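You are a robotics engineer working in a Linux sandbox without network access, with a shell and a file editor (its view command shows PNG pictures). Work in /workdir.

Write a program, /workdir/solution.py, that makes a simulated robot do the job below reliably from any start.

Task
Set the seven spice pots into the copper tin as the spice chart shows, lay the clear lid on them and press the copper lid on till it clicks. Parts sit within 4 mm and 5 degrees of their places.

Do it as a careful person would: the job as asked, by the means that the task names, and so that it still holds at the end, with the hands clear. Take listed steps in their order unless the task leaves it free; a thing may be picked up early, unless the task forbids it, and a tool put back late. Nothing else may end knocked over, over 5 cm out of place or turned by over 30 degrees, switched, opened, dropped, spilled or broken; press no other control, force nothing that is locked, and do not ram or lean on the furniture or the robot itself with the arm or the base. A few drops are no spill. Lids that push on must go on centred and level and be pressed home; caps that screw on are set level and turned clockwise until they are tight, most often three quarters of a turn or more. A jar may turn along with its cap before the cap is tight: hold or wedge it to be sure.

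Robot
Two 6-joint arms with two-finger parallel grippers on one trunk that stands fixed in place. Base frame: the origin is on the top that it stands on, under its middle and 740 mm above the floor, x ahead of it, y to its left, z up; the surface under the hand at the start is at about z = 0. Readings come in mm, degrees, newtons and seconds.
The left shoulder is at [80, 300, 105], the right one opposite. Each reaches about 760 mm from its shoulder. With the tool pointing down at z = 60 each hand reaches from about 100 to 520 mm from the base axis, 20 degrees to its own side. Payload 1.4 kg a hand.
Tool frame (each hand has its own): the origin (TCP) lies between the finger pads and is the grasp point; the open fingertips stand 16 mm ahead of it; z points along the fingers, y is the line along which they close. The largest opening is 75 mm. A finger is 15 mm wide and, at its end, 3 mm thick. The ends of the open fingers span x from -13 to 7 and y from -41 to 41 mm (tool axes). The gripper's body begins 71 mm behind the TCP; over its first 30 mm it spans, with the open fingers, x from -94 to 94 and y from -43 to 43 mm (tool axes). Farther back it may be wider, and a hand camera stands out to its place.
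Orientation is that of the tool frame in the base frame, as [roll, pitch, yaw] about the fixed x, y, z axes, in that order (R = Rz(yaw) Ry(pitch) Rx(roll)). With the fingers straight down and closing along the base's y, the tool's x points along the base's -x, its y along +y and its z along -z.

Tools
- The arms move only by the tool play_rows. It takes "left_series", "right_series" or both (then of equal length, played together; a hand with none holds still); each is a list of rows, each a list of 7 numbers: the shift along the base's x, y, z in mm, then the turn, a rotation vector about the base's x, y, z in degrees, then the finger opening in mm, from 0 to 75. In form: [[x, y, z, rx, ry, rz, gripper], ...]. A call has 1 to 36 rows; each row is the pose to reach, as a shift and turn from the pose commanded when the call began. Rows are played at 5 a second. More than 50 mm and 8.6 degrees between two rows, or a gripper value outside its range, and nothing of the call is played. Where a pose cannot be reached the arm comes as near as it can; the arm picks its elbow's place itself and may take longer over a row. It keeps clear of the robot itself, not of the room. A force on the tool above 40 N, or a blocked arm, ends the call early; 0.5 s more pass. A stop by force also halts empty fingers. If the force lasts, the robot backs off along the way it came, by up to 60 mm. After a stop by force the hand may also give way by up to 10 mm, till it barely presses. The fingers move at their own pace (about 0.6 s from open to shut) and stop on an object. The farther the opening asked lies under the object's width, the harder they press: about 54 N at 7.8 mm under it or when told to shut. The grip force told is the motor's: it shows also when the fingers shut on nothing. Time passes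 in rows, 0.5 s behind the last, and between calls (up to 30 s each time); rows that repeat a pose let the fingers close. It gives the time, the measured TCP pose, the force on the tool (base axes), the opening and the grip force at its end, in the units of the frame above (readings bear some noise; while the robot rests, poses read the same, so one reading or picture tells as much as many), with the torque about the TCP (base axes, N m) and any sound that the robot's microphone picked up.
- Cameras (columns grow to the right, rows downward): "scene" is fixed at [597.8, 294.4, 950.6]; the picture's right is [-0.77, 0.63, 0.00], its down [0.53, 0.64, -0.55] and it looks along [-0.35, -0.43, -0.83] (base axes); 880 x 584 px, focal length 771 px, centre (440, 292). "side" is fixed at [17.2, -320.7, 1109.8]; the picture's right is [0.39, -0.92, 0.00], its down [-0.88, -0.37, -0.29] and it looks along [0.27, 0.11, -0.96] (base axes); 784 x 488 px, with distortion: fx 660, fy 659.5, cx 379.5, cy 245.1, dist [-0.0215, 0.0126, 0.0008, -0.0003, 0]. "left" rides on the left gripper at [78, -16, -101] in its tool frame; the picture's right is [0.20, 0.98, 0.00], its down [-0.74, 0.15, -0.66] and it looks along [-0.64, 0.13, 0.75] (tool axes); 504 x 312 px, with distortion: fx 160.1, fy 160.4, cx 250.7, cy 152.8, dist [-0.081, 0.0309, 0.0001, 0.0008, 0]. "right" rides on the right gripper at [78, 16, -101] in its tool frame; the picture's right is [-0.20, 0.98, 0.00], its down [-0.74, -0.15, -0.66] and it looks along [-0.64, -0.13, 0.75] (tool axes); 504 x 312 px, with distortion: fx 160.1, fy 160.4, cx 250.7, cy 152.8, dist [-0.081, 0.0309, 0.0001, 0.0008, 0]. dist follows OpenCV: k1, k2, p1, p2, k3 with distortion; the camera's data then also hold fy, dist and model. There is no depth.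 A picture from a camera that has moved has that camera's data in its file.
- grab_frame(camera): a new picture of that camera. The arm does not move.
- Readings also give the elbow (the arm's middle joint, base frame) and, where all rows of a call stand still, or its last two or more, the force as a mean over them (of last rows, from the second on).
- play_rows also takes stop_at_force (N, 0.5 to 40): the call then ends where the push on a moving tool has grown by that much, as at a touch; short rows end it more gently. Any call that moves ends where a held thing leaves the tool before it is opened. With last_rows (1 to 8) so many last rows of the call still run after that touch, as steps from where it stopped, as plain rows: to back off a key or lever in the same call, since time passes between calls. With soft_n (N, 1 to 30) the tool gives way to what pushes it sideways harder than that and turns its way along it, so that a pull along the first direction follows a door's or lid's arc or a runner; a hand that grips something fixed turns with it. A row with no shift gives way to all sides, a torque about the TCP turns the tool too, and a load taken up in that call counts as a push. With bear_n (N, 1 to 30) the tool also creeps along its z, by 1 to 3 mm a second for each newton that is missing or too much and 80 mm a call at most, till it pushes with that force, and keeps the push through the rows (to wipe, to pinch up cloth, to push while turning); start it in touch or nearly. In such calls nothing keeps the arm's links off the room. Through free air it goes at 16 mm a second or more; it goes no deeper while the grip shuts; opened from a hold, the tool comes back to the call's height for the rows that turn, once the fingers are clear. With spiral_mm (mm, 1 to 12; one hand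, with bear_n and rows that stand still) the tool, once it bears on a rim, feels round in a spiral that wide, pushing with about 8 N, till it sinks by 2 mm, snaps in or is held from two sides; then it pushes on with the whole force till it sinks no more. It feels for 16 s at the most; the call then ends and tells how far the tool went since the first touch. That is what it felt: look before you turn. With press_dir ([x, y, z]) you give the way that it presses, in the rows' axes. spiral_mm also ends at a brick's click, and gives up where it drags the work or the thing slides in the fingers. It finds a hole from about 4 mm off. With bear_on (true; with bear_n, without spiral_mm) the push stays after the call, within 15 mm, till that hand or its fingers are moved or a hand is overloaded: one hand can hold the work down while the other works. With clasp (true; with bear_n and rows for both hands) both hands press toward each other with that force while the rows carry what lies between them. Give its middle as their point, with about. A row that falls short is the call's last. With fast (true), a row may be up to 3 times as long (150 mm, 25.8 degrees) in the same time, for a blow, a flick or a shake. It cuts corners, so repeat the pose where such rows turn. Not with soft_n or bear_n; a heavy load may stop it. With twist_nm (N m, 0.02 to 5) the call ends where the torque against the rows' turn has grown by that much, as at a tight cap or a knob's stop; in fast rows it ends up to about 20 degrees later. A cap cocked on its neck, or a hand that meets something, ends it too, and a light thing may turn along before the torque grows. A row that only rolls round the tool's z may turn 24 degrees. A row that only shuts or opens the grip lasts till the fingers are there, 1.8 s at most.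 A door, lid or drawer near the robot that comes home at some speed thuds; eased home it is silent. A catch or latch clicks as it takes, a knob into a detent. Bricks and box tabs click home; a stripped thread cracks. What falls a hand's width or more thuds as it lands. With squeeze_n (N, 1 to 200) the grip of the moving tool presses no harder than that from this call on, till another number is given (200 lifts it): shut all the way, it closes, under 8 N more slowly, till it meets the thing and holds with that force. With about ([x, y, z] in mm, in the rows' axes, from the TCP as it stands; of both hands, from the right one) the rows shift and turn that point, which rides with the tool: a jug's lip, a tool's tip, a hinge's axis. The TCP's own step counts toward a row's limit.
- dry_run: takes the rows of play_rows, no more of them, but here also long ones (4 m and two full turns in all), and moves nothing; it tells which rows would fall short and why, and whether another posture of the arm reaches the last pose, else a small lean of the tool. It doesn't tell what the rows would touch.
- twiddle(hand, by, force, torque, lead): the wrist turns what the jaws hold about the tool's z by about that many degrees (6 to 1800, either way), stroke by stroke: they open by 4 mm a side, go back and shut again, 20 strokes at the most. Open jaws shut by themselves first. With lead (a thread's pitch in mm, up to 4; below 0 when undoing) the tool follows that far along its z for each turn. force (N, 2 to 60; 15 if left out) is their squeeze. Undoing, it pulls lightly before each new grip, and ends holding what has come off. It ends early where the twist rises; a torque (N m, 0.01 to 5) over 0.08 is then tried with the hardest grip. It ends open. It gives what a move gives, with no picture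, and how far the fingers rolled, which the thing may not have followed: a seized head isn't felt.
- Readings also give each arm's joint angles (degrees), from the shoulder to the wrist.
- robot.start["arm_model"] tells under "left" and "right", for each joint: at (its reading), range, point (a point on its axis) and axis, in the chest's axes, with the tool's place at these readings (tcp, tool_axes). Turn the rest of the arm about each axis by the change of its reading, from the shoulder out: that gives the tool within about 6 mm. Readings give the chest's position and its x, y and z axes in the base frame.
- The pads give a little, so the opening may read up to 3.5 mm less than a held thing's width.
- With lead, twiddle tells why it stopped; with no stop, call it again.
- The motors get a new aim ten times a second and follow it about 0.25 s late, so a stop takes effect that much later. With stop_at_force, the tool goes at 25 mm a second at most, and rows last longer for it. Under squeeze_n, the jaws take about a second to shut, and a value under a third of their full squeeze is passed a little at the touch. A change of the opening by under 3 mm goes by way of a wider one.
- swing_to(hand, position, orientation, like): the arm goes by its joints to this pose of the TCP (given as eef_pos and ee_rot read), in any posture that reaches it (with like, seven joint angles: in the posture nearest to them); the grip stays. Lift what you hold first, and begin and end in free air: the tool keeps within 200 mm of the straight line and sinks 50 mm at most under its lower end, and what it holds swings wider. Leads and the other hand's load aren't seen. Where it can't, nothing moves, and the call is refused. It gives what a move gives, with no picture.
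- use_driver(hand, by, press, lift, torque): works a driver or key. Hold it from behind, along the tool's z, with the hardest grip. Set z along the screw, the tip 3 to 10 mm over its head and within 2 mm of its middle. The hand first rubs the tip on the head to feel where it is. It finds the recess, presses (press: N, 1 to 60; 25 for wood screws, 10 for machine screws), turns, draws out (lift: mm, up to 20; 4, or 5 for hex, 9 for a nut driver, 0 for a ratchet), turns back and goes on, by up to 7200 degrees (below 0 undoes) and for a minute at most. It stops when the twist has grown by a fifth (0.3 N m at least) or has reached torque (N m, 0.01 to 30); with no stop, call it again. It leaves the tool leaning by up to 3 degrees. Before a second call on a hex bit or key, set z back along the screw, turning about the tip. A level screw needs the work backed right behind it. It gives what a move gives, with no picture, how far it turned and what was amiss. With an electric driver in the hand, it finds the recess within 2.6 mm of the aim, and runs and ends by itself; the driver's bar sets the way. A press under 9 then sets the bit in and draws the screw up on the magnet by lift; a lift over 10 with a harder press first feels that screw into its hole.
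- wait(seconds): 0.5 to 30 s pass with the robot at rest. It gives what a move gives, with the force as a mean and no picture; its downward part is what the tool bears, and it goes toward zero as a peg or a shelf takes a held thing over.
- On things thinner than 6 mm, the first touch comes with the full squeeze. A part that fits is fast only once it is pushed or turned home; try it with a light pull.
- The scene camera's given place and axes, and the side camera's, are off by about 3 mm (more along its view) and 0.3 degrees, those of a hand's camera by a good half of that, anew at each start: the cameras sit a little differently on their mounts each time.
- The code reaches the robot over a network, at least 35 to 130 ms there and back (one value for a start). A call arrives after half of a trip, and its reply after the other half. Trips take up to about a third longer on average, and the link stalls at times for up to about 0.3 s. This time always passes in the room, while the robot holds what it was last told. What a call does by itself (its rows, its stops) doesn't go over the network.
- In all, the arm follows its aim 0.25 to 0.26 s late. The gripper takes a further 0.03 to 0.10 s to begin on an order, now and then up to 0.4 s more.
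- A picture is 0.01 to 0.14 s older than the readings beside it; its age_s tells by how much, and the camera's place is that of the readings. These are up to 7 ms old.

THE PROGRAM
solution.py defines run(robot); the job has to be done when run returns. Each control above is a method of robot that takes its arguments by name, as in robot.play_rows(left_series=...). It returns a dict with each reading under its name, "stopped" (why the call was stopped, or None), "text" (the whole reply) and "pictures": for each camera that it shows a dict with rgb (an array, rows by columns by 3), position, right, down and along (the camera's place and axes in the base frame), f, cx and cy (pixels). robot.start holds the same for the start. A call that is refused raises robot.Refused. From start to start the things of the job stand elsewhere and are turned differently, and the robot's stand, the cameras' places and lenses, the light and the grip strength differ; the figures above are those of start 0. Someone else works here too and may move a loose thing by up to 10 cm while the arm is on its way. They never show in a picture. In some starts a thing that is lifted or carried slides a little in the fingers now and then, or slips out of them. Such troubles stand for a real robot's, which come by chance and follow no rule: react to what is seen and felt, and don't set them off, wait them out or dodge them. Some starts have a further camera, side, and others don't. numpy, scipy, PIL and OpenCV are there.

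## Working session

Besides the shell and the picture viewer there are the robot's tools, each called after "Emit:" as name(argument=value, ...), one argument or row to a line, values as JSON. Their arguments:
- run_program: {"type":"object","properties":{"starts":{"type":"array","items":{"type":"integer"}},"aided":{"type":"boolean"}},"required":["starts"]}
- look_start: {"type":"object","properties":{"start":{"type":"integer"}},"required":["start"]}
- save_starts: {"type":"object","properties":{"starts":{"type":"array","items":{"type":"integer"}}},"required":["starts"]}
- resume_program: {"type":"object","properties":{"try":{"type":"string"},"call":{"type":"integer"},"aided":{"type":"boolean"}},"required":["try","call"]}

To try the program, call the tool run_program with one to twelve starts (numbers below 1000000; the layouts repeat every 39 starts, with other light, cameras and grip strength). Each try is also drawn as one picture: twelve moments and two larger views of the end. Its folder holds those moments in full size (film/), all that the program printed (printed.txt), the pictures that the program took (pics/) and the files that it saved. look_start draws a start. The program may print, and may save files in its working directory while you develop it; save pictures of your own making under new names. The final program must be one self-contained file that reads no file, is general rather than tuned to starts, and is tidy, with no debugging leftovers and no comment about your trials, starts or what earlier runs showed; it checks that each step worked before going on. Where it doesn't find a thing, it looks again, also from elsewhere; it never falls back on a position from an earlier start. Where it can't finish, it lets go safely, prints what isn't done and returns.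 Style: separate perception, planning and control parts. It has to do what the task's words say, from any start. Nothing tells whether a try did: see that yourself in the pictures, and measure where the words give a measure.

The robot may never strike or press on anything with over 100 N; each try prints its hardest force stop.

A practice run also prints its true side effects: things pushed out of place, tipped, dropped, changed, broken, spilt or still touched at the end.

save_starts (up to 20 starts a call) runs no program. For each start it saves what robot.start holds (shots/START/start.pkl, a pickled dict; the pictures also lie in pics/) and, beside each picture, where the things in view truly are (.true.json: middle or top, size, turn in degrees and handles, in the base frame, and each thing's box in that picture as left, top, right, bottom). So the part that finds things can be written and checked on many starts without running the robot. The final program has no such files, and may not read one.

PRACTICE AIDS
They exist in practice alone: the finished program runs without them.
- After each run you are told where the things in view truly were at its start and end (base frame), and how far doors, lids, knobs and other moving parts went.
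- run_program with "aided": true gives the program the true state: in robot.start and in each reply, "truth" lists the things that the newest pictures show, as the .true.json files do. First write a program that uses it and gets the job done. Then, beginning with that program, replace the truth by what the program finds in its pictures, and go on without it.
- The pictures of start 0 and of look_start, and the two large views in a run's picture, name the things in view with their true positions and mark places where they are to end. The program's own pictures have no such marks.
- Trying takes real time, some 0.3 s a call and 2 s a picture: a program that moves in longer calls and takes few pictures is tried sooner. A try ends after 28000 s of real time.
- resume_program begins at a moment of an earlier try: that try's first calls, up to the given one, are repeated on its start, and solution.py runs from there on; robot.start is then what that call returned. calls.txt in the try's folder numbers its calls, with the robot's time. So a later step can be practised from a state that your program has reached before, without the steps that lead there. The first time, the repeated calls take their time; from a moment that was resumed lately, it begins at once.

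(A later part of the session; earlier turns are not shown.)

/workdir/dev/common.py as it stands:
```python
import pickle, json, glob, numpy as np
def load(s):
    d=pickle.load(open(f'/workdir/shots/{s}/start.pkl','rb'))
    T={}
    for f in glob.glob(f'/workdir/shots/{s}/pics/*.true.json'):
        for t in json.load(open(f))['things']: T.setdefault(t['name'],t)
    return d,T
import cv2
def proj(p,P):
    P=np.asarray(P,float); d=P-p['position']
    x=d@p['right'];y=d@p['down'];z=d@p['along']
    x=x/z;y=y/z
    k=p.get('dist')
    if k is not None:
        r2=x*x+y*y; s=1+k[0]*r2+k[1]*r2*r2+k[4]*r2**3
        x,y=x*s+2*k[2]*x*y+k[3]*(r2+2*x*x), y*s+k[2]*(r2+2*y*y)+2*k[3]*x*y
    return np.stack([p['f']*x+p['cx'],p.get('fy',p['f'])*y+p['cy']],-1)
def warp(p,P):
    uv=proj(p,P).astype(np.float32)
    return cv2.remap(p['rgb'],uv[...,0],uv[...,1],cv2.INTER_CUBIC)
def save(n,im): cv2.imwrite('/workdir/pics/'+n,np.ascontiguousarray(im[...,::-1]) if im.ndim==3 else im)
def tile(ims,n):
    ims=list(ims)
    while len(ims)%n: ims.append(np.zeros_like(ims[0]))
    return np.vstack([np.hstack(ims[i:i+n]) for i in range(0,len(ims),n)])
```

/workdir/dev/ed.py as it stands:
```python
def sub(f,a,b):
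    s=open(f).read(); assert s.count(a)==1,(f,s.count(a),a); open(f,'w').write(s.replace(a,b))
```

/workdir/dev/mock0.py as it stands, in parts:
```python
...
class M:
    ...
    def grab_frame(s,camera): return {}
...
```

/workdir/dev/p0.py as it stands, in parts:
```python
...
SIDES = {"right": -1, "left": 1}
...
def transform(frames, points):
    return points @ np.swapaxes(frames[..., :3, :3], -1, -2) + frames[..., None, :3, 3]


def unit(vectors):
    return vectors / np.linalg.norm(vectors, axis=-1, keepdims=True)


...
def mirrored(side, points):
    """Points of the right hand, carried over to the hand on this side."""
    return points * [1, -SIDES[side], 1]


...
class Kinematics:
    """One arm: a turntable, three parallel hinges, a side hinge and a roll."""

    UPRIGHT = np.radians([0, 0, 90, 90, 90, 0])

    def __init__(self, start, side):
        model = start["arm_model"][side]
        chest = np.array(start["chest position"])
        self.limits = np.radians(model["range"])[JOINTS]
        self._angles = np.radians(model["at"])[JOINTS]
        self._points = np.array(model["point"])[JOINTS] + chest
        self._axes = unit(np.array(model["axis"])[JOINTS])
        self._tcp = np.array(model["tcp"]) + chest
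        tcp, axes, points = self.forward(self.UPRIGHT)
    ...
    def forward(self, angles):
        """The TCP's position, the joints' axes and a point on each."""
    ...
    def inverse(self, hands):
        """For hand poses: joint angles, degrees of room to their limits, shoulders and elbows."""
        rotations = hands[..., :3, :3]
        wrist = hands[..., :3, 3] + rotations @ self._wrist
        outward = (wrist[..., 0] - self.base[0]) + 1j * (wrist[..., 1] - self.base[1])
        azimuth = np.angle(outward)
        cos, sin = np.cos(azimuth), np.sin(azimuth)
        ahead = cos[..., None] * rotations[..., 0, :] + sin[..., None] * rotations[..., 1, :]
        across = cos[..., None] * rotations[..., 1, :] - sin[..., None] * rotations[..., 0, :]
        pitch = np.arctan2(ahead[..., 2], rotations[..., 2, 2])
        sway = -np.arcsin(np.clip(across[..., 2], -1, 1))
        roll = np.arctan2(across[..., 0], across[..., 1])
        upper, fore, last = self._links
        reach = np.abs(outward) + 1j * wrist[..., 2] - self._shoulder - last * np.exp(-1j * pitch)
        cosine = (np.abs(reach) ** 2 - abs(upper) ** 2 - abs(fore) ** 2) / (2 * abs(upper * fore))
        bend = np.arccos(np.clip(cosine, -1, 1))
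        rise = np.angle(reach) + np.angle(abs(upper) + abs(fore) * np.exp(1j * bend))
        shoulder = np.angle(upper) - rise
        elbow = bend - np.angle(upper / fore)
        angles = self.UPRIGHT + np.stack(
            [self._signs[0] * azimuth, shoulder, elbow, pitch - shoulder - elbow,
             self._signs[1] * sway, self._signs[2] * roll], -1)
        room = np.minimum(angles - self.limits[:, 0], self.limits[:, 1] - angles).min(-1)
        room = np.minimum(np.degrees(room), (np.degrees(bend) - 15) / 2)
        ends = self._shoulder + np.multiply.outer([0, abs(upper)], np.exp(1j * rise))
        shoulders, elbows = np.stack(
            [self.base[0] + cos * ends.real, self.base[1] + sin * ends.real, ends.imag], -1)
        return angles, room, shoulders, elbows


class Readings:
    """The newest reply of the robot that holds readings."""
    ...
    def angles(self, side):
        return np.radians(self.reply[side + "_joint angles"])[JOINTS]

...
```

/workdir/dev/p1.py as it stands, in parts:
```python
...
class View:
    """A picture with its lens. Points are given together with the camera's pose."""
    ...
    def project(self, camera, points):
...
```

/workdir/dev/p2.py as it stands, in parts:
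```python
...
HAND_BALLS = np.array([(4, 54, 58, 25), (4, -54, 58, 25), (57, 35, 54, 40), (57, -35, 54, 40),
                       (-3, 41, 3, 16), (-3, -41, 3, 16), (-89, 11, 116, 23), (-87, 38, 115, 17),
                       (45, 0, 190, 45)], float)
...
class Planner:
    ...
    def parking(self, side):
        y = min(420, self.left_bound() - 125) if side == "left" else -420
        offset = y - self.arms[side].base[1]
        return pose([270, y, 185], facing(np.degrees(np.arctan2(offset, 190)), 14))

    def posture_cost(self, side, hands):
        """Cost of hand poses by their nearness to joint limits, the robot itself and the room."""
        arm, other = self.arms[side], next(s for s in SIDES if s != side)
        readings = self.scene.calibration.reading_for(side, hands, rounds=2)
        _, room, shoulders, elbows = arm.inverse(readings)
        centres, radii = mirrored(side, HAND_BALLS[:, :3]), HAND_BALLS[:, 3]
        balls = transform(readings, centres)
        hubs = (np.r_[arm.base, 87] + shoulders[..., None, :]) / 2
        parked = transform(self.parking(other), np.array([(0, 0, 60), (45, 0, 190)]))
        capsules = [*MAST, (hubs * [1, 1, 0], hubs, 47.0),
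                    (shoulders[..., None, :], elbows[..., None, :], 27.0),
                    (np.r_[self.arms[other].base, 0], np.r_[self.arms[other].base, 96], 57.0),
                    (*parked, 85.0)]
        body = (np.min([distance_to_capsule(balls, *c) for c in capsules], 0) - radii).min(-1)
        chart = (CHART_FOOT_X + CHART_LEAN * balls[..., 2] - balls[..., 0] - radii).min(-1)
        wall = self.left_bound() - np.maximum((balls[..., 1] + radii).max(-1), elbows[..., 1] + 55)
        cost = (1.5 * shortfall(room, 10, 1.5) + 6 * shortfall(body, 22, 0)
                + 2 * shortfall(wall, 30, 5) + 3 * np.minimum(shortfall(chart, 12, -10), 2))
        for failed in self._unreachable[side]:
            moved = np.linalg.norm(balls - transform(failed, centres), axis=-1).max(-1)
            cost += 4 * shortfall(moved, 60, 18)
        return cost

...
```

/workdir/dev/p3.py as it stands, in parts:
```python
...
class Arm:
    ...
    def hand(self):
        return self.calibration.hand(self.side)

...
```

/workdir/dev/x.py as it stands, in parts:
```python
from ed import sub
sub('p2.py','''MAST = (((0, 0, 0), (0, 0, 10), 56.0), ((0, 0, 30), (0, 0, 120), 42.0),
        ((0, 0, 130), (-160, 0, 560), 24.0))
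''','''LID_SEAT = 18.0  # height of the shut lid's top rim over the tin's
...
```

View /workdir/runs/026_start3/film.png

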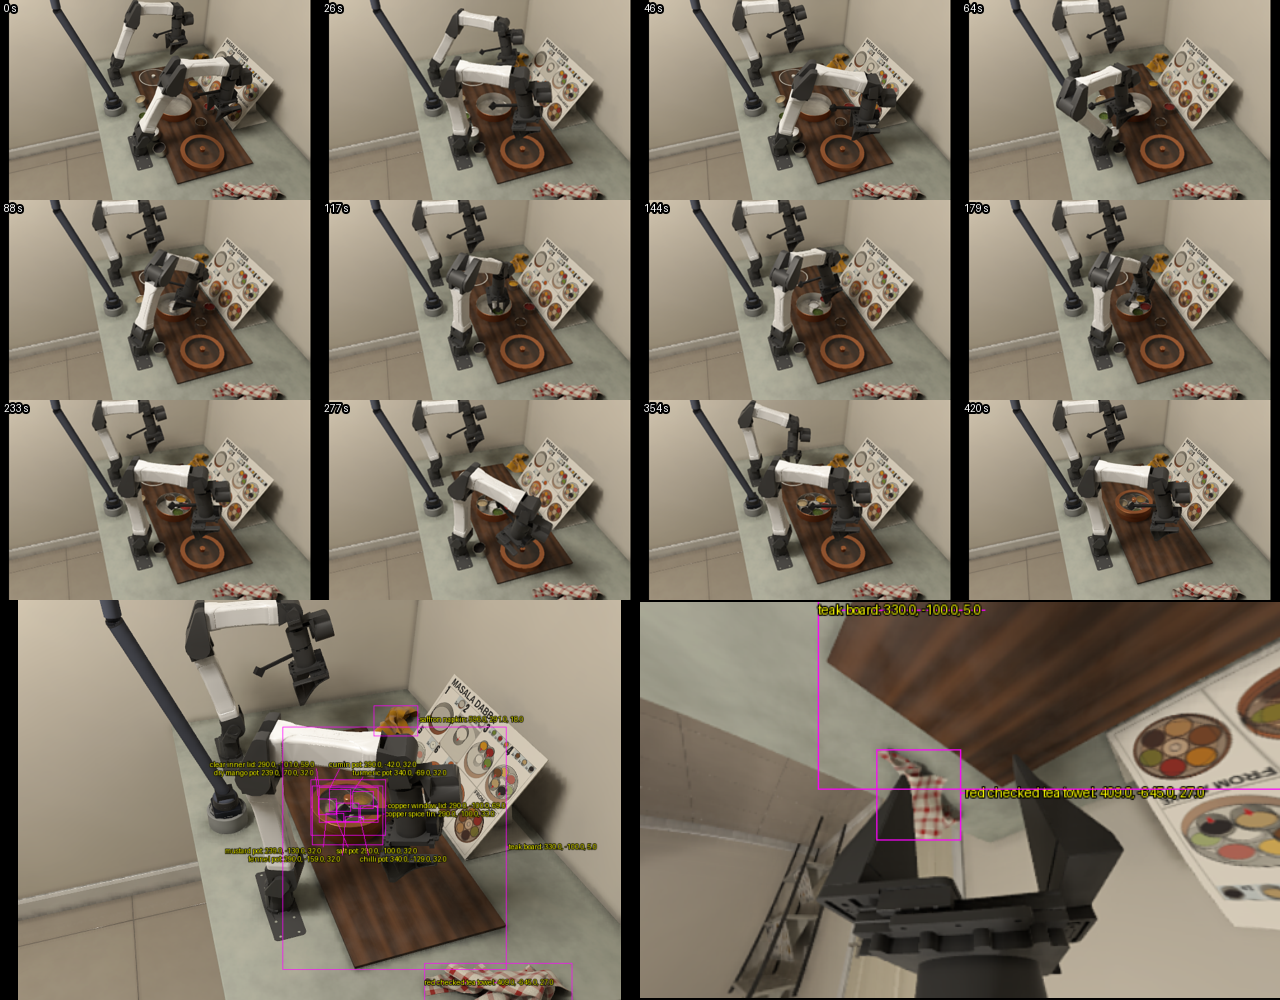

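```bash
cd /workdir/dev && awk '$1>=226 && $1<=252 || /^PLAN clear|^STANCE clear/' ../runs/026_start0/log.txt | grep -v '^[A-Z].*\(salt\|fenn\|chil\|turm\|cum\|dry\|must\|copper\)' | cut -c1-210 | head -40; grep -l "leant" ../runs/*/log.txt; grep -h "leant" ../runs/*/log.txt | cut -c1-200 | head -20
```

```text
  226 t271.1 r n2 [ 0.   0.   0.   0.   0.   0.  63.6] [182.5, -218.4, 65.9] F [0.7, 1.2, -1.3] w 63.4 
  227 t272.9 r n6 [ 0.  -0.1 22.   0.  -0.   0.  63.6] [183.1, -218.0, 87.0] F [-0.1, 0.2, -0.6] w 63.4 
  228 t274.2 r n3 [ 0.  -0.1 20.   0.  -0.  -0.  75. ] [182.8, -218.3, 107.5] F [0.4, -0.4, -0.9] w 75.0 
  229 look right chi,cop,cum,dry,fen,mus,tin,tur 
  230 t276.0 r n4 [76.4 40.9  2.4 -0.4  0.1  0.4 75. ] [257.1, -178.6, 111.6] F [-2.3, -2.0, -0.9] w 75.0 
  231 look right chi,cle,cum,dry,fen,mus,sal,tin,tur 
PLAN clear lid [345.1 124.9  13.8   0.   -0.1] right cost 0.4 lean 28 open 42 q [ 59.  43.  68.  48. 108.  38.] 
  232 t279.1 r n10 [ 79.7 304.3 -11.1   9.9 -24.3 -11.7  42. ] [338.0, 130.8, 102.0] F [-0.8, -1.1, 0.7] w 42.0 
  233 look right cle 
  235 t281.0 r n5 [ -1.8  -4.  -44.    0.1   0.1  -0.5  42. ] [337.0, 124.0, 54.3] F [-1.6, -2.1, -1.0] w 42.0 ['the right forearm leant on something, up to 9 N']
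  236 look right cle 
  237 t282.2 r n2 [-1.6  2.4  3.1  0.3 -0.   0.1 42. ] [335.4, 124.0, 57.5] F [-1.0, -3.1, -2.3] w 42.0 
  238 t283.2 r n2 [-0.2  2.4  0.4  0.5 -0.2  0.1 42. ] [334.5, 124.8, 57.6] F [-0.4, -1.4, -0.5] w 42.0 
  239 t284.2 r n2 [ 0.5  1.7  0.3  0.4 -0.2  0.  42. ] [334.1, 126.6, 57.1] F [0.2, -0.6, -0.7] w 42.0 
  240 t286.1 r n6 [  0.9   0.5 -21.1   0.1   0.1  -0.1  42. ] stop16.0 [335.8, 128.4, 38.3] F [-1.5, -2.6, -0.2] w 42.0 
  241 t287.1 r n2 [-0.6 -1.1 -2.  -0.7  0.2  0.  42. ] [336.4, 128.8, 36.5] F [-1.5, -1.9, -0.2] w 42.0 
  242 t288.1 r n2 [-1.2 -1.5 -0.4 -0.5  0.1 -0.  42. ] [335.2, 128.4, 36.2] F [-0.7, -2.2, -0.5] w 42.0 
  243 t289.1 r n2 [-0.1 -1.1 -0.2 -0.2  0.1 -0.  42. ] [334.1, 126.8, 34.8] F [1.0, 2.0, 0.3] w 42.0 
  244 t290.3 r n2 [0. 0. 0. 0. 0. 0. 0.] [334.3, 126.5, 35.4] F [1.8, 2.8, 3.1] w 21.4 
  245 t291.7 r n4 [ 0.1 -0.1 12.  -0.  -0.   0.   0. ] [334.9, 125.7, 44.9] F [0.5, -1.3, -1.3] w 21.4 
  246 t293.7 r n7 [-0.3  0.  56.7  0.1 -0.1  0.1  0. ] [334.3, 124.1, 104.3] F [-2.0, -3.7, -2.7] w 21.4 ['the right forearm leant on something, up to 10 N']
  247 look right cle  held [ -2.8   0.2 -20.6  30.2  -0.2] off [102.5 319.3  29.4] tilt 0.3 ERR [-0.5  0.3  0.9] ttilt 0
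STANCE clear lid head -6 up 0 tip 0 gaps [5.7 5.7] tip [-1.5 -0.2  4.5] cost 0.0
  248 t296.7 r n10 [-104.2 -313.1   -2.4   -0.5    0.   -24.1    0. ] [233.4, -187.0, 102.2] F [0.7, 0.7, 0.3] w 21.4 
  249 look right chi,cle,cum,dry,fen,mus,sal,tin,tur  held [ -2.8   0.2 -20.6  30.2  -0.2] off [ 1.9  2.6 30.4] tilt 0.3 ERR [-2.1  0.6  0.9] ttilt 1
  251 t298.7 r n5 [ -2.   -2.4 -18.4  -0.3   0.1   0.2   0. ] stop16.0 [227.7, -190.5, 82.9] F [1.1, -0.1, 0.2] w 21.4 
  252 look right cle,cum,dry,fen,mus,tin  held [ -2.7   0.2 -20.6  30.2  -0.2] off [-3.6 -1.7 10.9] tilt 0.7 ERR [-2.6  0.4  0.4] ttilt 1
../runs/025_start0/log.txt
../runs/026_start0/log.txt
  328 t354.4 r n5 [  0.1  -2.3 -43.6  -0.2  -0.4  -0.8  42. ] [335.0, 123.9, 57.5] F [-1.4, -1.5, 0.2] w 42.0 ['the right forearm leant on something, up to 4 N']
  335 t363.1 r n7 [ 0.1 -0.5 56.5  0.2 -0.1 -0.   0. ] [336.8, 126.4, 102.9] F [0.9, 1.9, -0.1] w 21.4 ['the right forearm leant on something, up to 8 N']
  235 t281.0 r n5 [ -1.8  -4.  -44.    0.1   0.1  -0.5  42. ] [337.0, 124.0, 54.3] F [-1.6, -2.1, -1.0] w 42.0 ['the right forearm leant on something, up to 9 N']
  246 t293.7 r n7 [-0.3  0.  56.7  0.1 -0.1  0.1  0. ] [334.3, 124.1, 104.3] F [-2.0, -3.7, -2.7] w 21.4 ['the right forearm leant on something, up to 10 N']
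```

View /workdir/runs/026_start0/film.png

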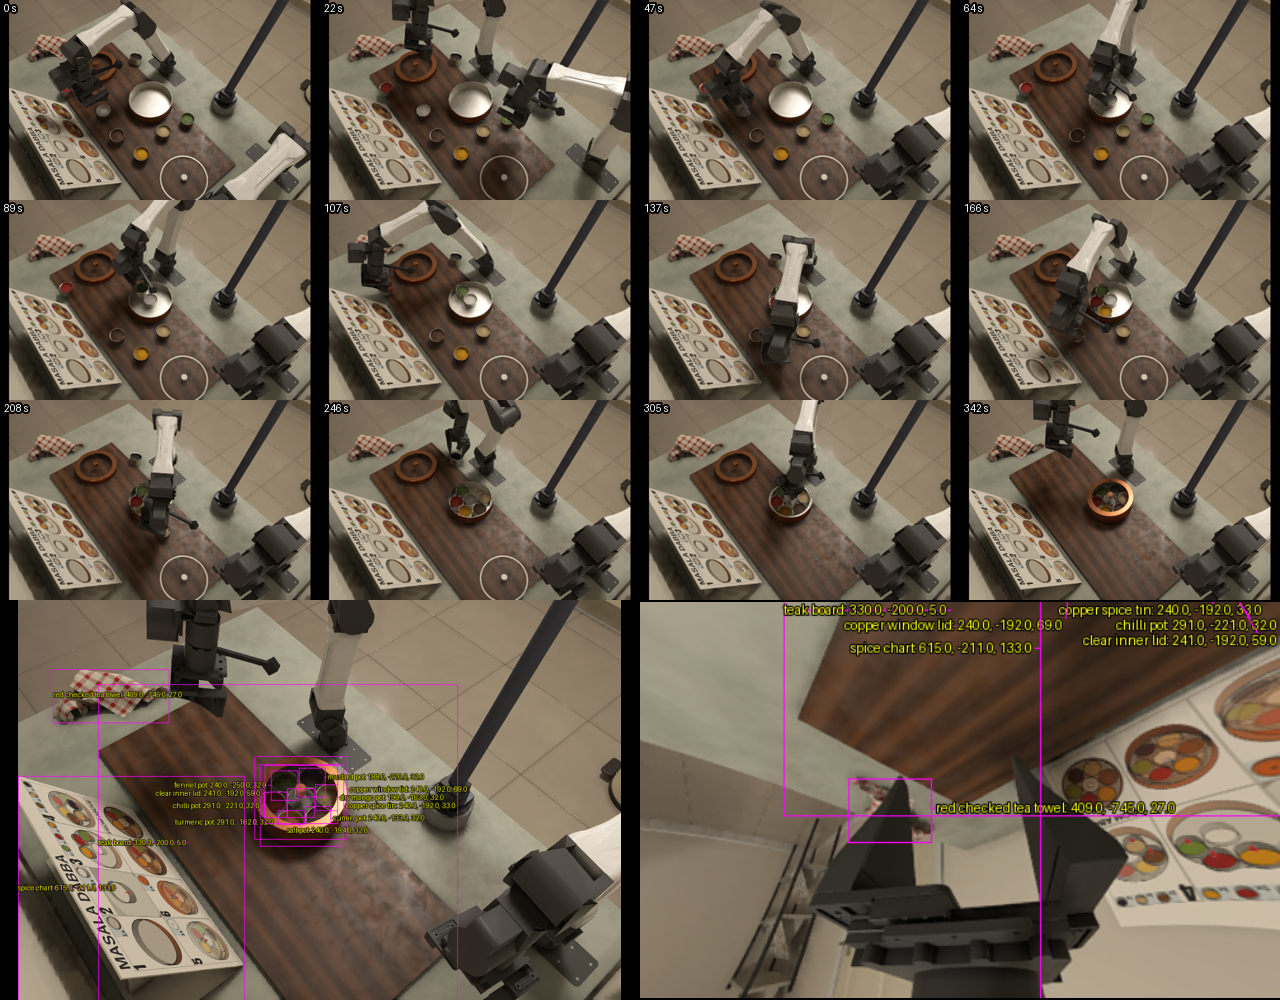

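```bash
cd /workdir/dev && cat > /tmp/q.py <<'E'
import pickle,glob,numpy as np
np.set_printoptions(precision=1,suppress=True,linewidth=200)
st,log=pickle.load(open('/workdir/runs/026_start0/log.pkl','rb'))
for i in (232,235,245,246):
    k,kw,o=log[i-1]; print(i,o['right_joint angles'],o['right_elbow'],o['left_eef_pos'],o['left_ft_force'],o['left_ee_rot'])
print(log[234][2]['text'][:1500])
print([k for k in log[234][2]])
ref=np.array(log[234][2]['right_joint angles'])/2+np.array(log[231][2]['right_joint angles'])/2
out=[]
for f in glob.glob('/workdir/runs/02[0-6]*/log.pkl'):
    st,lg=pickle.load(open(f,'rb'))
    for i,(k,kw,o) in enumerate(lg):
        if k=='play_rows' and 'right_series' in kw: out.append((np.abs(np.array(o['right_joint angles'])-ref).max(),f.split('/')[-2],i+1,o['right_joint angles'],o['right_eef_pos'],o['left_eef_pos'],'leant' in o['text']))
for x in sorted(out)[:14]: print(*x)
E
python3 /tmp/q.py
```

```text
232 [58.9, 44.3, 0.0, 49.2, 64.2, 104.8, 38.5] [165.0, -125.1, 293.9] [265.8, 272.5, 182.7] [0.8, -0.1, 0.1] [-178.6, 10.9, 175.6]
235 [58.6, 41.9, 0.0, 64.2, 52.1, 104.8, 38.7] [162.1, -132.1, 301.9] [262.9, 275.2, 182.0] [-0.9, -0.5, -0.5] [-179.3, 10.2, 175.2]
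245 [58.9, 42.3, 0.0, 65.7, 50.4, 104.8, 39.0] [161.9, -131.0, 300.1] [263.3, 274.9, 182.5] [0.1, 0.4, 0.2] [-179.2, 10.3, 175.4]
246 [58.9, 42.7, 0.0, 51.3, 64.4, 104.7, 39.0] [163.0, -130.0, 299.1] [267.3, 274.2, 183.3] [-0.5, 0.1, 0.6] [-179.1, 11.4, 176.0]
clock: 281.0
left_eef_pos: [262.9, 275.2, 182.0]
left_ee_rot: [-179.3, 10.2, 175.2]
left_ft_force: [-0.9, -0.5, -0.5]
left_torque: [0.04, 0.02, -0.03]
left_gripper_width: 75.0
left_gripper_force: 0.1
left_joint angles: [6.3, -12.8, 0.0, 102.0, 80.7, 89.5, 1.5]
left_elbow: [21.9, 304.0, 361.9]
right_eef_pos: [337.0, 124.0, 54.3]
right_ee_rot: [176.9, 26.0, -163.7]
right_ft_force: [-1.6, -2.1, -1.0]
right_torque: [0.04, 0.02, 0.03]
right_gripper_width: 42.0
right_gripper_force: 0.0
right_joint angles: [58.6, 41.9, 0.0, 64.2, 52.1, 104.8, 38.7]
right_elbow: [162.1, -132.1, 301.9]
right joints allow a turn about the tool's z of: [80.0, 0.0]
the right forearm leant on something, up to 9 N
chest position: [-0.1, 0.0, 105.1]
chest axes: [[1.0, 0.0, 0.0], [0.0, 1.0, 0.0], [0.0, 0.0, 1.0]]
['stopped', 'text', 'clock', 'left_eef_pos', 'left_ee_rot', 'left_ft_force', 'left_torque', 'left_gripper_width', 'left_gripper_force', 'left_joint angles', 'left_elbow', 'right_eef_pos', 'right_ee_rot', 'right_ft_force', 'right_torque', 'right_gripper_width', 'right_gripper_force', 'right_joint angles', 'right_elbow', "right joints allow a turn about the tool's z of", 'the right forearm leant on something, up to 9 N', 'chest position', 'chest axes', 'truth', 'pictures']
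4.849999999999994 025_start0 335 [58.8, 42.6, 0.0, 52.0, 63.0, 104.7, 38.8] [336.8, 126.4, 102.9] [266.5, 274.2, 182.6] True
5.300000000000004 025_start0 325 [58.7, 43.1, 0.0, 51.4, 63.0, 103.9, 38.2] [336.1, 128.6, 101.3] [266.2, 273.6, 182.9] False
6.25 026_start0 246 [58.9, 42.7, 0.0, 51.3, 64.4, 104.7, 39.0] [334.3, 124.1, 104.3] [267.3, 274.2, 183.3] True
6.5 026_start0 237 [58.8, 42.0, 0.0, 63.2, 53.4, 104.8, 39.0] [335.4, 124.0, 57.5] [263.1, 275.0, 182.2] False
6.599999999999994 026_start0 238 [58.9, 41.9, 0.0, 63.3, 53.2, 104.8, 39.0] [334.5, 124.8, 57.6] [263.1, 275.1, 182.3] False
7.0 025_start0 328 [58.8, 41.7, 0.0, 63.7, 52.9, 104.6, 38.8] [335.0, 123.9, 57.5] [263.8, 275.5, 182.3] True
7.099999999999994 025_start0 330 [58.8, 41.7, 0.0, 63.8, 52.2, 104.6, 39.2] [336.0, 126.8, 57.7] [263.9, 275.4, 182.3] False
7.099999999999994 026_start0 239 [59.1, 41.7, 0.0, 63.8, 52.4, 104.9, 39.0] [334.1, 126.6, 57.1] [263.0, 275.2, 182.3] False
7.5 026_start0 232 [58.9, 44.3, 0.0, 49.2, 64.2, 104.8, 38.5] [338.0, 130.8, 102.0] [265.8, 272.5, 182.7] False
7.5 026_start0 235 [58.6, 41.9, 0.0, 64.2, 52.1, 104.8, 38.7] [337.0, 124.0, 54.3] [262.9, 275.2, 182.0] True
9.0 026_start0 245 [58.9, 42.3, 0.0, 65.7, 50.4, 104.8, 39.0] [334.9, 125.7, 44.9] [263.3, 274.9, 182.5] False
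9.200000000000003 025_start0 334 [58.8, 42.3, 0.0, 65.9, 49.6, 104.8, 38.9] [336.7, 127.0, 43.9] [264.0, 275.3, 182.4] False
9.549999999999997 026_start23 118 [49.2, 42.8, 0.0, 48.7, 63.0, 104.6, 38.2] [410.4, 82.7, 119.3] [273.1, 270.1, 184.8] False
9.649999999999999 026_start23 121 [49.1, 40.8, 0.0, 61.8, 52.1, 104.7, 37.6] [410.4, 79.5, 76.1] [273.1, 270.1, 184.8] False
```

```bash
cd /workdir/dev && cat > /tmp/q.py <<'E'
import pickle,glob,numpy as np
np.set_printoptions(precision=1,suppress=True,linewidth=200)
out=[]
for f in glob.glob('/workdir/runs/02[0-6]*/log.pkl'):
    st,lg=pickle.load(open(f,'rb')); p=st; last=None
    for i,(k,kw,o) in enumerate(lg):
        if k=='play_rows':
            s,m=('left','right') if 'right_series' in kw else ('right','left')
            if last==m: out.append((round(np.linalg.norm(np.array(o[s+'_eef_pos'])-p[s+'_eef_pos']),1),f.split('/')[-2],i+1,m,p[m+'_eef_pos'],o[m+'_eef_pos'],o[m+'_ee_rot'],o[s+'_eef_pos'],'leant' in o['text']))
            p=o; last=m
print(len(out),np.percentile([x[0] for x in out],[50,90,99,99.9]))
for x in sorted(out)[::-1][:16]: print(*x)
E
python3 /tmp/q.py; cat > /workdir/solution.py <<'E'
def run(robot):
    for c in ("scene","side","left"):
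        robot.grab_frame(camera=c)
E
```

```text
4224 [0.  0.1 0.2 1.4]
4.1 026_start0 246 right [334.9, 125.7, 44.9] [334.3, 124.1, 104.3] [177.0, 25.8, -163.6] [267.3, 274.2, 183.3] True
4.0 026_start0 235 right [338.0, 130.8, 102.0] [337.0, 124.0, 54.3] [176.9, 26.0, -163.7] [262.9, 275.2, 182.0] True
3.1 025_start0 328 right [336.1, 128.6, 101.3] [335.0, 123.9, 57.5] [176.9, 25.7, -163.5] [263.8, 275.5, 182.3] True
2.7 025_start0 335 right [336.7, 127.0, 43.9] [336.8, 126.4, 102.9] [176.4, 26.4, -163.8] [266.5, 274.2, 182.6] True
1.5 025_start6 86 right [471.4, -348.3, 112.1] [472.1, -350.6, 73.5] [179.3, 18.7, 157.9] [264.3, 275.7, 182.1] False
0.9 026_start4 26 right [165.0, -237.8, 131.3] [144.0, -38.9, 115.8] [-171.5, 17.6, -141.0] [279.2, 347.1, 191.9] False
0.8 025_start4 69 left [187.6, 156.3, 119.1] [281.9, -82.6, 123.6] [176.7, 15.5, 88.6] [271.8, -419.1, 185.4] False
0.8 025_start27 17 left [427.3, 37.1, 138.1] [364.0, 267.1, 133.5] [177.5, 2.1, 171.8] [270.9, -418.1, 183.7] False
0.8 025_start2 6 right [179.6, -33.8, 133.0] [423.3, -43.0, 138.6] [178.9, 14.1, -141.7] [271.6, 385.8, 185.6] False
0.5 026_start3 232 right [170.0, -372.5, 103.7] [260.5, -260.5, 109.0] [-178.7, -36.8, 76.0] [269.9, 268.4, 184.1] False
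0.5 026_start21 65 right [291.0, -199.8, 94.0] [290.6, -199.4, 72.2] [-179.9, 11.6, 128.3] [275.1, 264.8, 185.3] False
0.5 026_start21 13 left [307.3, 105.2, 136.5] [179.9, 33.6, 137.8] [-179.4, -0.7, 115.2] [269.2, -424.6, 183.9] False
0.5 025_start4 88 left [281.0, -83.6, 112.8] [283.1, 345.5, 191.9] [180.0, 20.6, -168.7] [271.4, -419.4, 185.2] False
0.5 025_start11 145 right [440.3, -204.2, 112.5] [283.4, -48.4, 114.8] [179.4, -0.9, 115.1] [273.3, 265.7, 188.1] False
0.4 026_start37 274 right [390.1, -559.5, 125.2] [220.6, -196.6, 124.3] [178.1, 10.5, 150.3] [267.9, 269.7, 182.9] False
0.4 026_start37 67 right [365.5, -127.7, 111.3] [221.9, -256.8, 110.6] [178.4, 7.3, 90.3] [268.7, 269.6, 183.0] False
```

Emit:
resume_program(
  try="026_start0",
  call=235,
  aided=true,
)

```text
start 0: the program ran to its end; ended at 281 s after 3 calls; force stops 0; side effects: none; picture: runs/027_start0/film.png
truly, at the start (base frame, mm): copper spice tin middle [240.0, -192.0, 33.0], turned -172.0 degrees; salt pot middle [417.0, -271.0, 28.0], turned 27.0 degrees; turmeric pot middle [409.0, -30.0, 28.0], turned 39.0 degrees; chilli pot middle [477.0, -469.0, 28.0], turned 9.0 degrees; fennel pot middle [182.0, -31.0, 28.0], turned 112.0 degrees; mustard pot middle [144.0, -428.0, 24.0], turned 54.0 degrees; dry mango pot middle [288.0, -50.0, 28.0], turned -90.0 degrees; cumin pot middle [436.0, -147.0, 28.0], turned 69.0 degrees; clear inner lid middle [343.0, 129.0, 19.0], turned -91.0 degrees; copper window lid middle [310.0, -505.0, 32.0], turned -90.0 degrees; teak board middle [330.0, -200.0, 5.0], turned -90.0 degrees; spice chart middle [615.0, -211.0, 133.0], turned -91.0 degrees; saffron napkin middle [596.0, 191.0, 18.0], its own corners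 [[677.0, 276.0, 1.0], [582.0, 244.0, 1.0], [526.0, 193.0, 1.0], [648.0, 109.0, 2.0]], 30% lying open
truly, at the end (base frame, mm): copper spice tin middle [240.0, -192.0, 33.0], turned -172.0 degrees; salt pot middle [240.0, -194.0, 32.0], turned 51.0 degrees; turmeric pot middle [291.0, -163.0, 32.0], turned 112.0 degrees; chilli pot middle [291.0, -221.0, 32.0], turned 14.0 degrees; fennel pot middle [240.0, -250.0, 32.0], turned 64.0 degrees; mustard pot middle [188.0, -220.0, 32.0], turned -157.0 degrees; dry mango pot middle [190.0, -163.0, 32.0], turned -54.0 degrees; cumin pot middle [240.0, -133.0, 32.0], turned -135.0 degrees; clear inner lid middle [343.0, 129.0, 19.0], turned -91.0 degrees; copper window lid middle [310.0, -505.0, 32.0], turned -90.0 degrees; saffron napkin middle [596.0, 191.0, 18.0], its own corners [[677.0, 276.0, 1.0], [582.0, 244.0, 1.0], [526.0, 193.0, 1.0], [648.0, 109.0, 2.0]], 30% lying open; teak board middle [330.0, -200.0, 5.0], turned -90.0 degrees; spice chart middle [615.0, -211.0, 133.0], turned -91.0 degrees
```

```bash
cd /workdir && ls runs/027_start0/pics runs/027_start0/film | head -40; python3 - <<'E'
from PIL import Image
import glob
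fs=sorted(glob.glob('/workdir/runs/027_start0/pics/*.png'))
a=[Image.open(f) for f in fs if 'scene' in f][-1]; b=[Image.open(f) for f in fs if 'side' in f][-1]
o=Image.new('RGB',(880+784,584)); o.paste(a,(0,0)); o.paste(b,(880,0)); o.save('/workdir/pics/lean.png')
E
```

```text
runs/027_start0/film:
00_0s.png
01_22s.png
02_41s.png
03_64s.png
04_84s.png
05_101s.png
06_121s.png
07_145s.png
08_176s.png
09_220s.png
10_260s.png
11_281s.png

runs/027_start0/pics:
270_scene.json
270_scene.png
271_side.json
271_side.png
272_left.json
272_left.png
```

View /workdir/pics/lean.png

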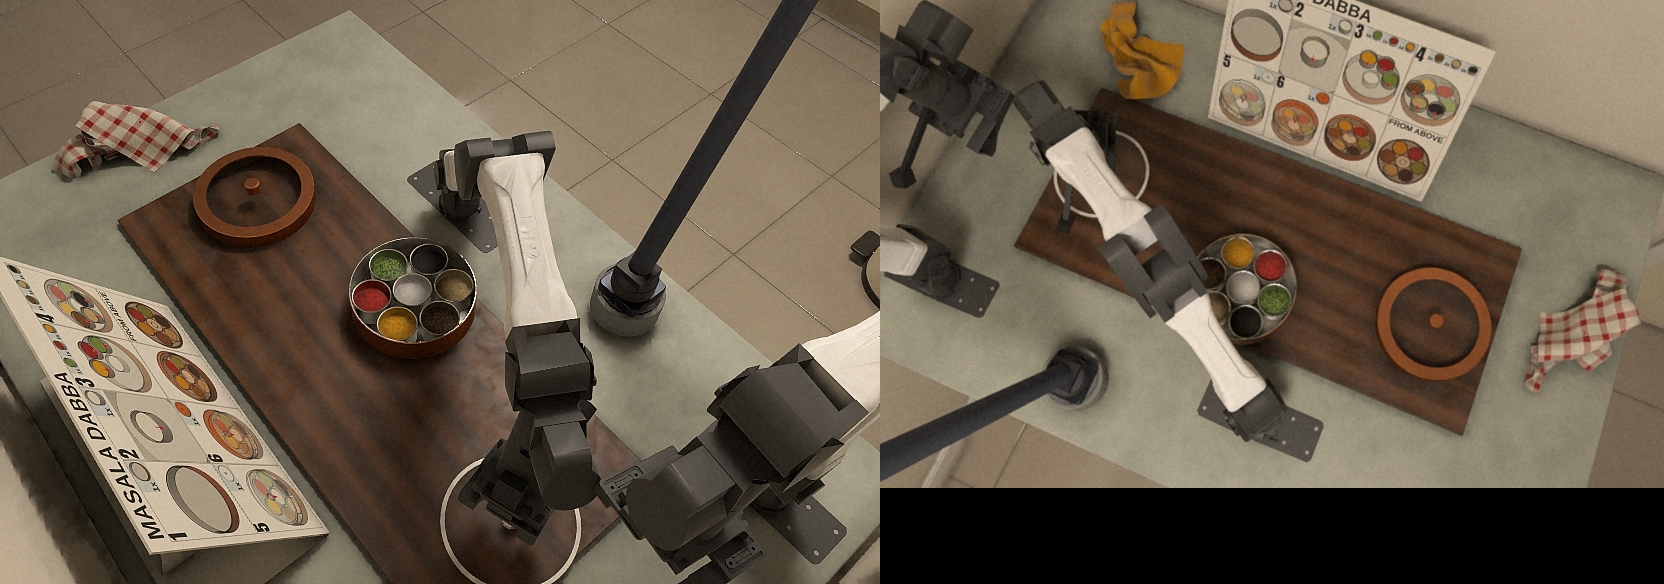

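```bash
cd /workdir/dev && cat t1.py | head -30; cat > t18.py <<'E'
from t1 import *
import json,pickle
from PIL import Image
exec(open('p2.py').read())
st,log=pickle.load(open('/workdir/runs/026_start0/log.pkl','rb'))
rd=Readings(log[234][2]); ims=[]
for f,cam,box in (('270_scene','scene',(400,250,880,584)),('271_side','side',(0,0,400,278))):
    im=np.array(Image.open(f'/workdir/runs/027_start0/pics/{f}.png').convert('RGB')); v=View(st['pictures'][cam]); k=960/(box[2]-box[0])
    im=cv2.resize(im[box[1]:box[3],box[0]:box[2]],None,fx=k,fy=k); im=(255*(im/255.)**0.7).astype(np.uint8)
    for s in SIDES:
        h=rd.hand(s); K=Kinematics(st,s); c=transform(h,mirrored(s,HAND_BALLS[:,:3])); r=HAND_BALLS[:,3]
        w=transform(h,np.array([[0,0,190.]]))[0]; z=h[:3,2]; a=unit(np.cross(np.cross(z,np.r_[w[:2]-K.base,0]),z))
        print(s,K._wrist,K._links,w,a,K.forward(rd.angles(s))[2])
        for p,rr,col in [*[(p,rr,(0,255,0)) for p,rr in zip(c,r)],(w+45*a,45,(255,255,0))]:
            px=(v.project(v.nominal,p[None])[0]-box[:2])*k; cv2.circle(im,tuple(px.astype(int)),int(k*rr*v.focal[0]/((p-v.nominal[:3,3])@v.nominal[:3,2])),col,1)
    ims.append(im[:666])
Image.fromarray(np.hstack(ims)).resize((1600,555)).save('/workdir/pics/lean2.png')
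E
python3 t18.py
```

```text
import sys,time,types
from common import load,pickle,json
exec(open('p0.py').read()+open('p1.py').read())
np.set_printoptions(precision=1,suppress=True,linewidth=200)
TN={TIN:'copper spice tin',CLEAR_LID:'clear inner lid',COPPER_LID:'copper window lid',**{n:n+' pot' for n in CHART}}
def err(sc,n,t):
    f=sc.frame(n); s=SHAPES[n]; c=f[:3,3]+f[:3,2]*(s.knob-s.height)/2
    return np.r_[c-t['centre'],tilt_degrees(f)-t['tilt']]
def mk(d):
    rd=Readings(d); return Scene(types.SimpleNamespace(start=d),rd,{s:Kinematics(d,s) for s in SIDES}),rd
if __name__=='__main__':
  if sys.argv[1]=='fixed':
    for s in range(int(sys.argv[2]),39,2):
        d,T=load(s); o=f'{s}'
        for cam in('scene','side'):
            sc,rd=mk(d); t=time.time(); seen=sc.study(cam,d['pictures'][cam])
            box={t['name'] for t in json.load(open(f'/workdir/shots/{s}/pics/000_{cam}.true.json'))['things'] if 'box' in t}
            o+=f' | {len(seen)} miss {[n[:4] for n in SHAPES if n not in seen and TN[n] in box]} '+' '.join(f'BAD {n} {err(sc,n,T[TN[n]])}' for n in seen if np.abs(err(sc,n,T[TN[n]])[:2]).max()>30)
        print(o.replace("'",''),round(time.time()-t,1))
  else:
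    for run in sys.argv[1:]:
        d,log=pickle.load(open(f'../runs/{run}/log.pkl','rb')); sc,rd=mk(d)
        k=sc.calibration.arms['left']; print(np.degrees(k.inverse(rd.hand('left'))[0]-rd.angles('left')))
        for i,l in enumerate(log):
            rd.reply=l['last']; t=time.time(); T={t['name']:t for t in l['out']['truth']}
            if TIN in sc.known and TN[TIN] in T and np.abs(err(sc,TIN,T[TN[TIN]])).max()>25: sc.forget(TIN)
            seen=sc.study(l['cam'],l['out']['pictures'][l['cam']])
            if i<5 or i%6==2: print(i,l['cam'],len(seen),len(sc.known),round(time.time()-t,2),np.abs([err(sc,n,T[TN[n]]) for n in sc.known if TN[n] in T]).max(0))
        print(np.degrees(k.inverse(rd.hand('left'))[0]-rd.angles('left')))
        for s in SIDES: print(sc.belief[s,'mount'][:3],np.sqrt(np.diag(sc.belief.spread(sc.belief.select((s,'mount')))))[:3])
right [ 44.   -0.  166.4] [ -0.1+264.j 245.1 +60.j  -0.  -74.j] [260.1  90.8 224.8] [0.3 0.9 0.3] [[  59.9 -300.    64.2]
 [  70.3 -282.9  105.1]
 [ 162.1 -132.4  301.7]
 [ 293.5   82.8  291.3]
 [ 326.9  137.4  237.3]
 [ 322.2  112.3  190.9]]
left [ 44.    0.  166.3] [  0. +264.j  244.9 +60.1j   0.1 -74.1j] [229.6 280.3 369. ] [ 1.  -0.1  0.2] [[ 59.9 300.   64.2]
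 [ 79.8 297.8 105.1]
 [ 21.7 304.2 362.6]
 [264.2 277.4 426.1]
 [315.8 271.8 360. ]
 [283.3 275.  318.5]]
right [ 44.   -0.  166.4] [ -0.1+264.j 245.1 +60.j  -0.  -74.j] [260.1  90.8 224.8] [0.3 0.9 0.3] [[  59.9 -300.    64.2]
 [  70.3 -282.9  105.1]
 [ 162.1 -132.4  301.7]
 [ 293.5   82.8  291.3]
 [ 326.9  137.4  237.3]
 [ 322.2  112.3  190.9]]
left [ 44.    0.  166.3] [  0. +264.j  244.9 +60.1j   0.1 -74.1j] [229.6 280.3 369. ] [ 1.  -0.1  0.2] [[ 59.9 300.   64.2]
 [ 79.8 297.8 105.1]
 [ 21.7 304.2 362.6]
 [264.2 277.4 426.1]
 [315.8 271.8 360. ]
 [283.3 275.  318.5]]
```

View /workdir/pics/lean2.png

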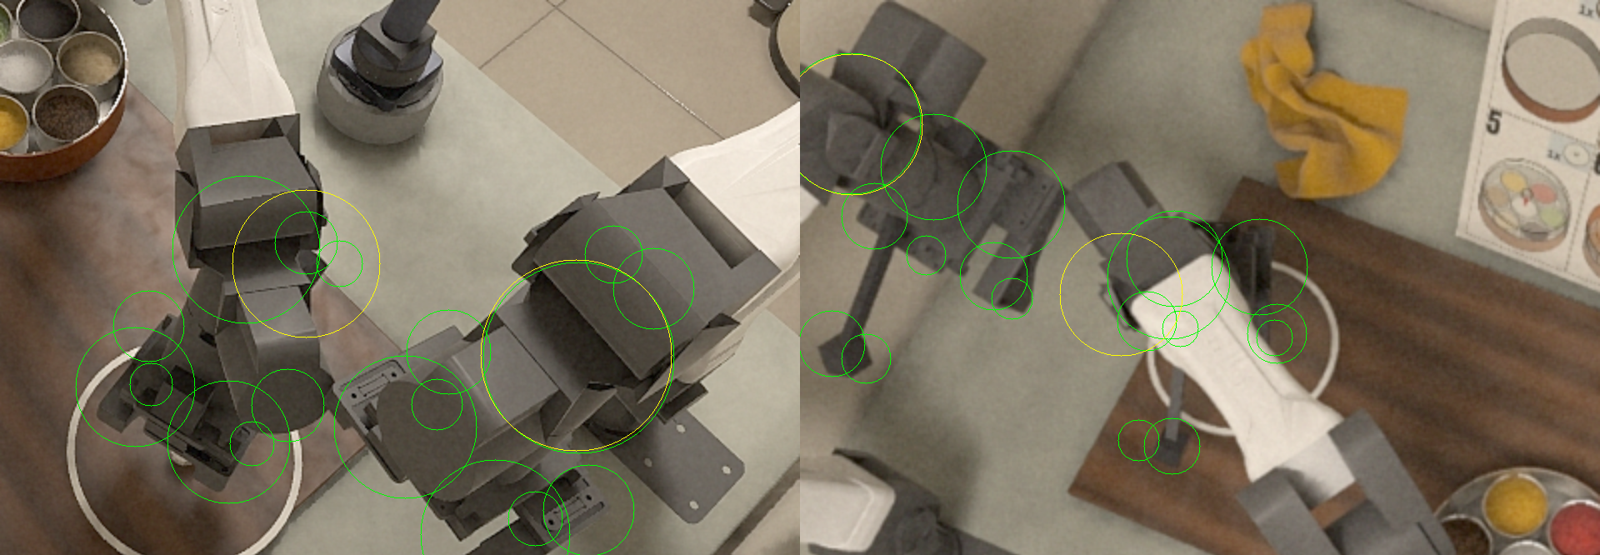

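```bash
cd /workdir/dev && python3 - <<'E'
from ed import sub
sub('p0.py','''        """For hand poses: joint angles, degrees of room to their limits, shoulders and elbows."""''','''        """For hand poses: the joint angles, the degrees of room to their limits, and the places
        of the shoulder, the elbow and the wrist's motor."""''')
sub('p0.py','''        reach = np.abs(outward) + 1j * wrist[..., 2] - self._shoulder - last * np.exp(-1j * pitch)
''','''        wrist = np.abs(outward) + 1j * wrist[..., 2] - self._shoulder
        reach = wrist - last * np.exp(-1j * pitch)
''')
sub('p0.py','''        ends = self._shoulder + np.multiply.outer([0, abs(upper)], np.exp(1j * rise))
        shoulders, elbows = np.stack(
            [self.base[0] + cos * ends.real, self.base[1] + sin * ends.real, ends.imag], -1)
        return angles, room, shoulders, elbows
''','''        places = self._shoulder + np.array([0 * wrist, abs(upper) * np.exp(1j * rise),
                                            wrist + self.MOTOR_OFFSET * np.exp(-1j * pitch)])
        return angles, room, np.stack(
            [self.base[0] + cos * places.real, self.base[1] + sin * places.real, places.imag], -1)
''')
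sub('p0.py','''    UPRIGHT = np.radians([0, 0, 90, 90, 90, 0])
''','''    UPRIGHT = np.radians([0, 0, 90, 90, 90, 0])
    MOTOR_OFFSET, MOTOR_RADIUS = 62.0, 40.0  # the side hinge's motor stands out from the wrist
''')
sub('p2.py','''        _, room, shoulders, elbows = arm.inverse(readings)
        centres, radii = mirrored(side, HAND_BALLS[:, :3]), HAND_BALLS[:, 3]
        balls = transform(readings, centres)
        hubs = (np.r_[arm.base, 87] + shoulders[..., None, :]) / 2
        parked = transform(self.parking(other), np.array([(0, 0, 60), (45, 0, 190)]))
''','''        _, room, (shoulders, elbows, motors) = arm.inverse(readings)
        centres = mirrored(side, HAND_BALLS[:, :3])
        balls = np.concatenate([transform(readings, centres), motors[..., None, :]], -2)
        radii = np.r_[HAND_BALLS[:, 3], arm.MOTOR_RADIUS]
        hubs = (np.r_[arm.base, 87] + shoulders[..., None, :]) / 2
        parked = [(*transform(self.parking(other), np.array(ends)), radius)
                  for *ends, radius in PARKED_HAND]
''')
sub('p2.py','''        capsules = [*MAST, (hubs * [1, 1, 0], hubs, 47.0),''','''        capsules = [*MAST, *parked, (hubs * [1, 1, 0], hubs, 47.0),''')
sub('p2.py''', 96], 57.0),
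                    (*parked, 85.0)]''',''', 96], 57.0)]''')
sub('p2.py','''            moved = np.linalg.norm(balls - transform(failed, centres), axis=-1).max(-1)''','''            moved = np.linalg.norm(balls[..., :-1, :] - transform(failed, centres), axis=-1).max(-1)''')
sub('p2.py','''# The right hand and its wrist as balls (x, y, z, radius); the mast as capsules (end, end, radius).
''','''# The right hand and its wrist as balls (x, y, z, radius).
''')
sub('p2.py','''MAST = (((0''','''# What a hand keeps clear of, as capsules (end, end, radius).
PARKED_HAND = (((35, 0, 40), (44, 0, 240), 95.0), ((-89, 0, 116), (106, 0, 166), 65.0))
MAST = (((0''')
s=open('t18.py').read().replace("(w+45*a,45,(255,255,0))","(K.inverse(h)[2][2],40,(255,255,0))").replace("print(s,K._wrist","(s,K._wrist"); open('t18.py','w').write(s)
E
python3 t18.py; (OMP_NUM_THREADS=1 timeout 550 python3 t3.py "range(0,39,2)" > /tmp/a.txt 2>&1 &) ; OMP_NUM_THREADS=1 timeout 550 python3 t3.py "range(1,39,2)" > /tmp/b.txt 2>&1; sleep 15; cat /tmp/a.txt /tmp/b.txt | sort -n | grep -v '^[0-9]*: [0-9]*$'; cat /tmp/a.txt /tmp/b.txt | wc -l
```

```text
right [ 44.   -0.  166.4] [ -0.1+264.j 245.1 +60.j  -0.  -74.j] [260.1  90.8 224.8] [0.3 0.9 0.3] [[  59.9 -300.    64.2]
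 [  70.3 -282.9  105.1]
 [ 162.1 -132.4  301.7]
 [ 293.5   82.8  291.3]
 [ 326.9  137.4  237.3]
 [ 322.2  112.3  190.9]]
left [ 44.    0.  166.3] [  0. +264.j  244.9 +60.1j   0.1 -74.1j] [229.6 280.3 369. ] [ 1.  -0.1  0.2] [[ 59.9 300.   64.2]
 [ 79.8 297.8 105.1]
 [ 21.7 304.2 362.6]
 [264.2 277.4 426.1]
 [315.8 271.8 360. ]
 [283.3 275.  318.5]]
right [ 44.   -0.  166.4] [ -0.1+264.j 245.1 +60.j  -0.  -74.j] [260.1  90.8 224.8] [0.3 0.9 0.3] [[  59.9 -300.    64.2]
 [  70.3 -282.9  105.1]
 [ 162.1 -132.4  301.7]
 [ 293.5   82.8  291.3]
 [ 326.9  137.4  237.3]
 [ 322.2  112.3  190.9]]
left [ 44.    0.  166.3] [  0. +264.j  244.9 +60.1j   0.1 -74.1j] [229.6 280.3 369. ] [ 1.  -0.1  0.2] [[ 59.9 300.   64.2]
 [ 79.8 297.8 105.1]
 [ 21.7 304.2 362.6]
 [264.2 277.4 426.1]
 [315.8 271.8 360. ]
 [283.3 275.  318.5]]
0: mus r0/6.5(^8 g5.3,2.4) 10
2: mus r10/3.7(^5 g4.1,1.0) 10
3: sal r-24/1.9[h20,-0] mus r-46/15.5[h40,-50](^4 g4.7,4.7)>[ 263 -255]c1.5> mus r28/1.8 22
4: mus r-24/5.8(^0 g31.2,31.2)>[ 207 -201]c0.3> mus r28/1.8 21
5: mus r10/3.8(^5 g4.1,1.0) 11
6: mus r-12/7.3(^0 g71.1,67.8)>[ 207 -362]c0.1> mus r10/3.7(^5 g4.1,1.0) 19
11: mus r-36/12.1[h20,0](^0 g5.7,5.7)>[ 263 -255]c0.9> mus r28/1.8 25
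19: mus r10/3.7(^5 g4.1,1.0) 11
21: mus r10/3.7(^5 g4.1,1.0) 11
23: cum r-12/4.8 mus r0/5.5(^8 g5.3,2.4) 11
27: tur l10/3.0(^0 g50.8,46.5)>[376 118]c0.0> tur r28/0.6 15
32: tur l-12/4.4[h20,0] 13
33: mus r-12/4.7(^0 g16.5,14.9)>[ 207 -201]c0.1> mus r28/1.8 20
34: mus l28/4.5 12
37: mus r-12/8.7(^8 g3.7,1.0) 10
39
  File "<stdin>", line 35
    sub('p2.py''', 96], 57.0),
                     ^
SyntaxError: closing parenthesis ']' does not match opening parenthesis '('
```

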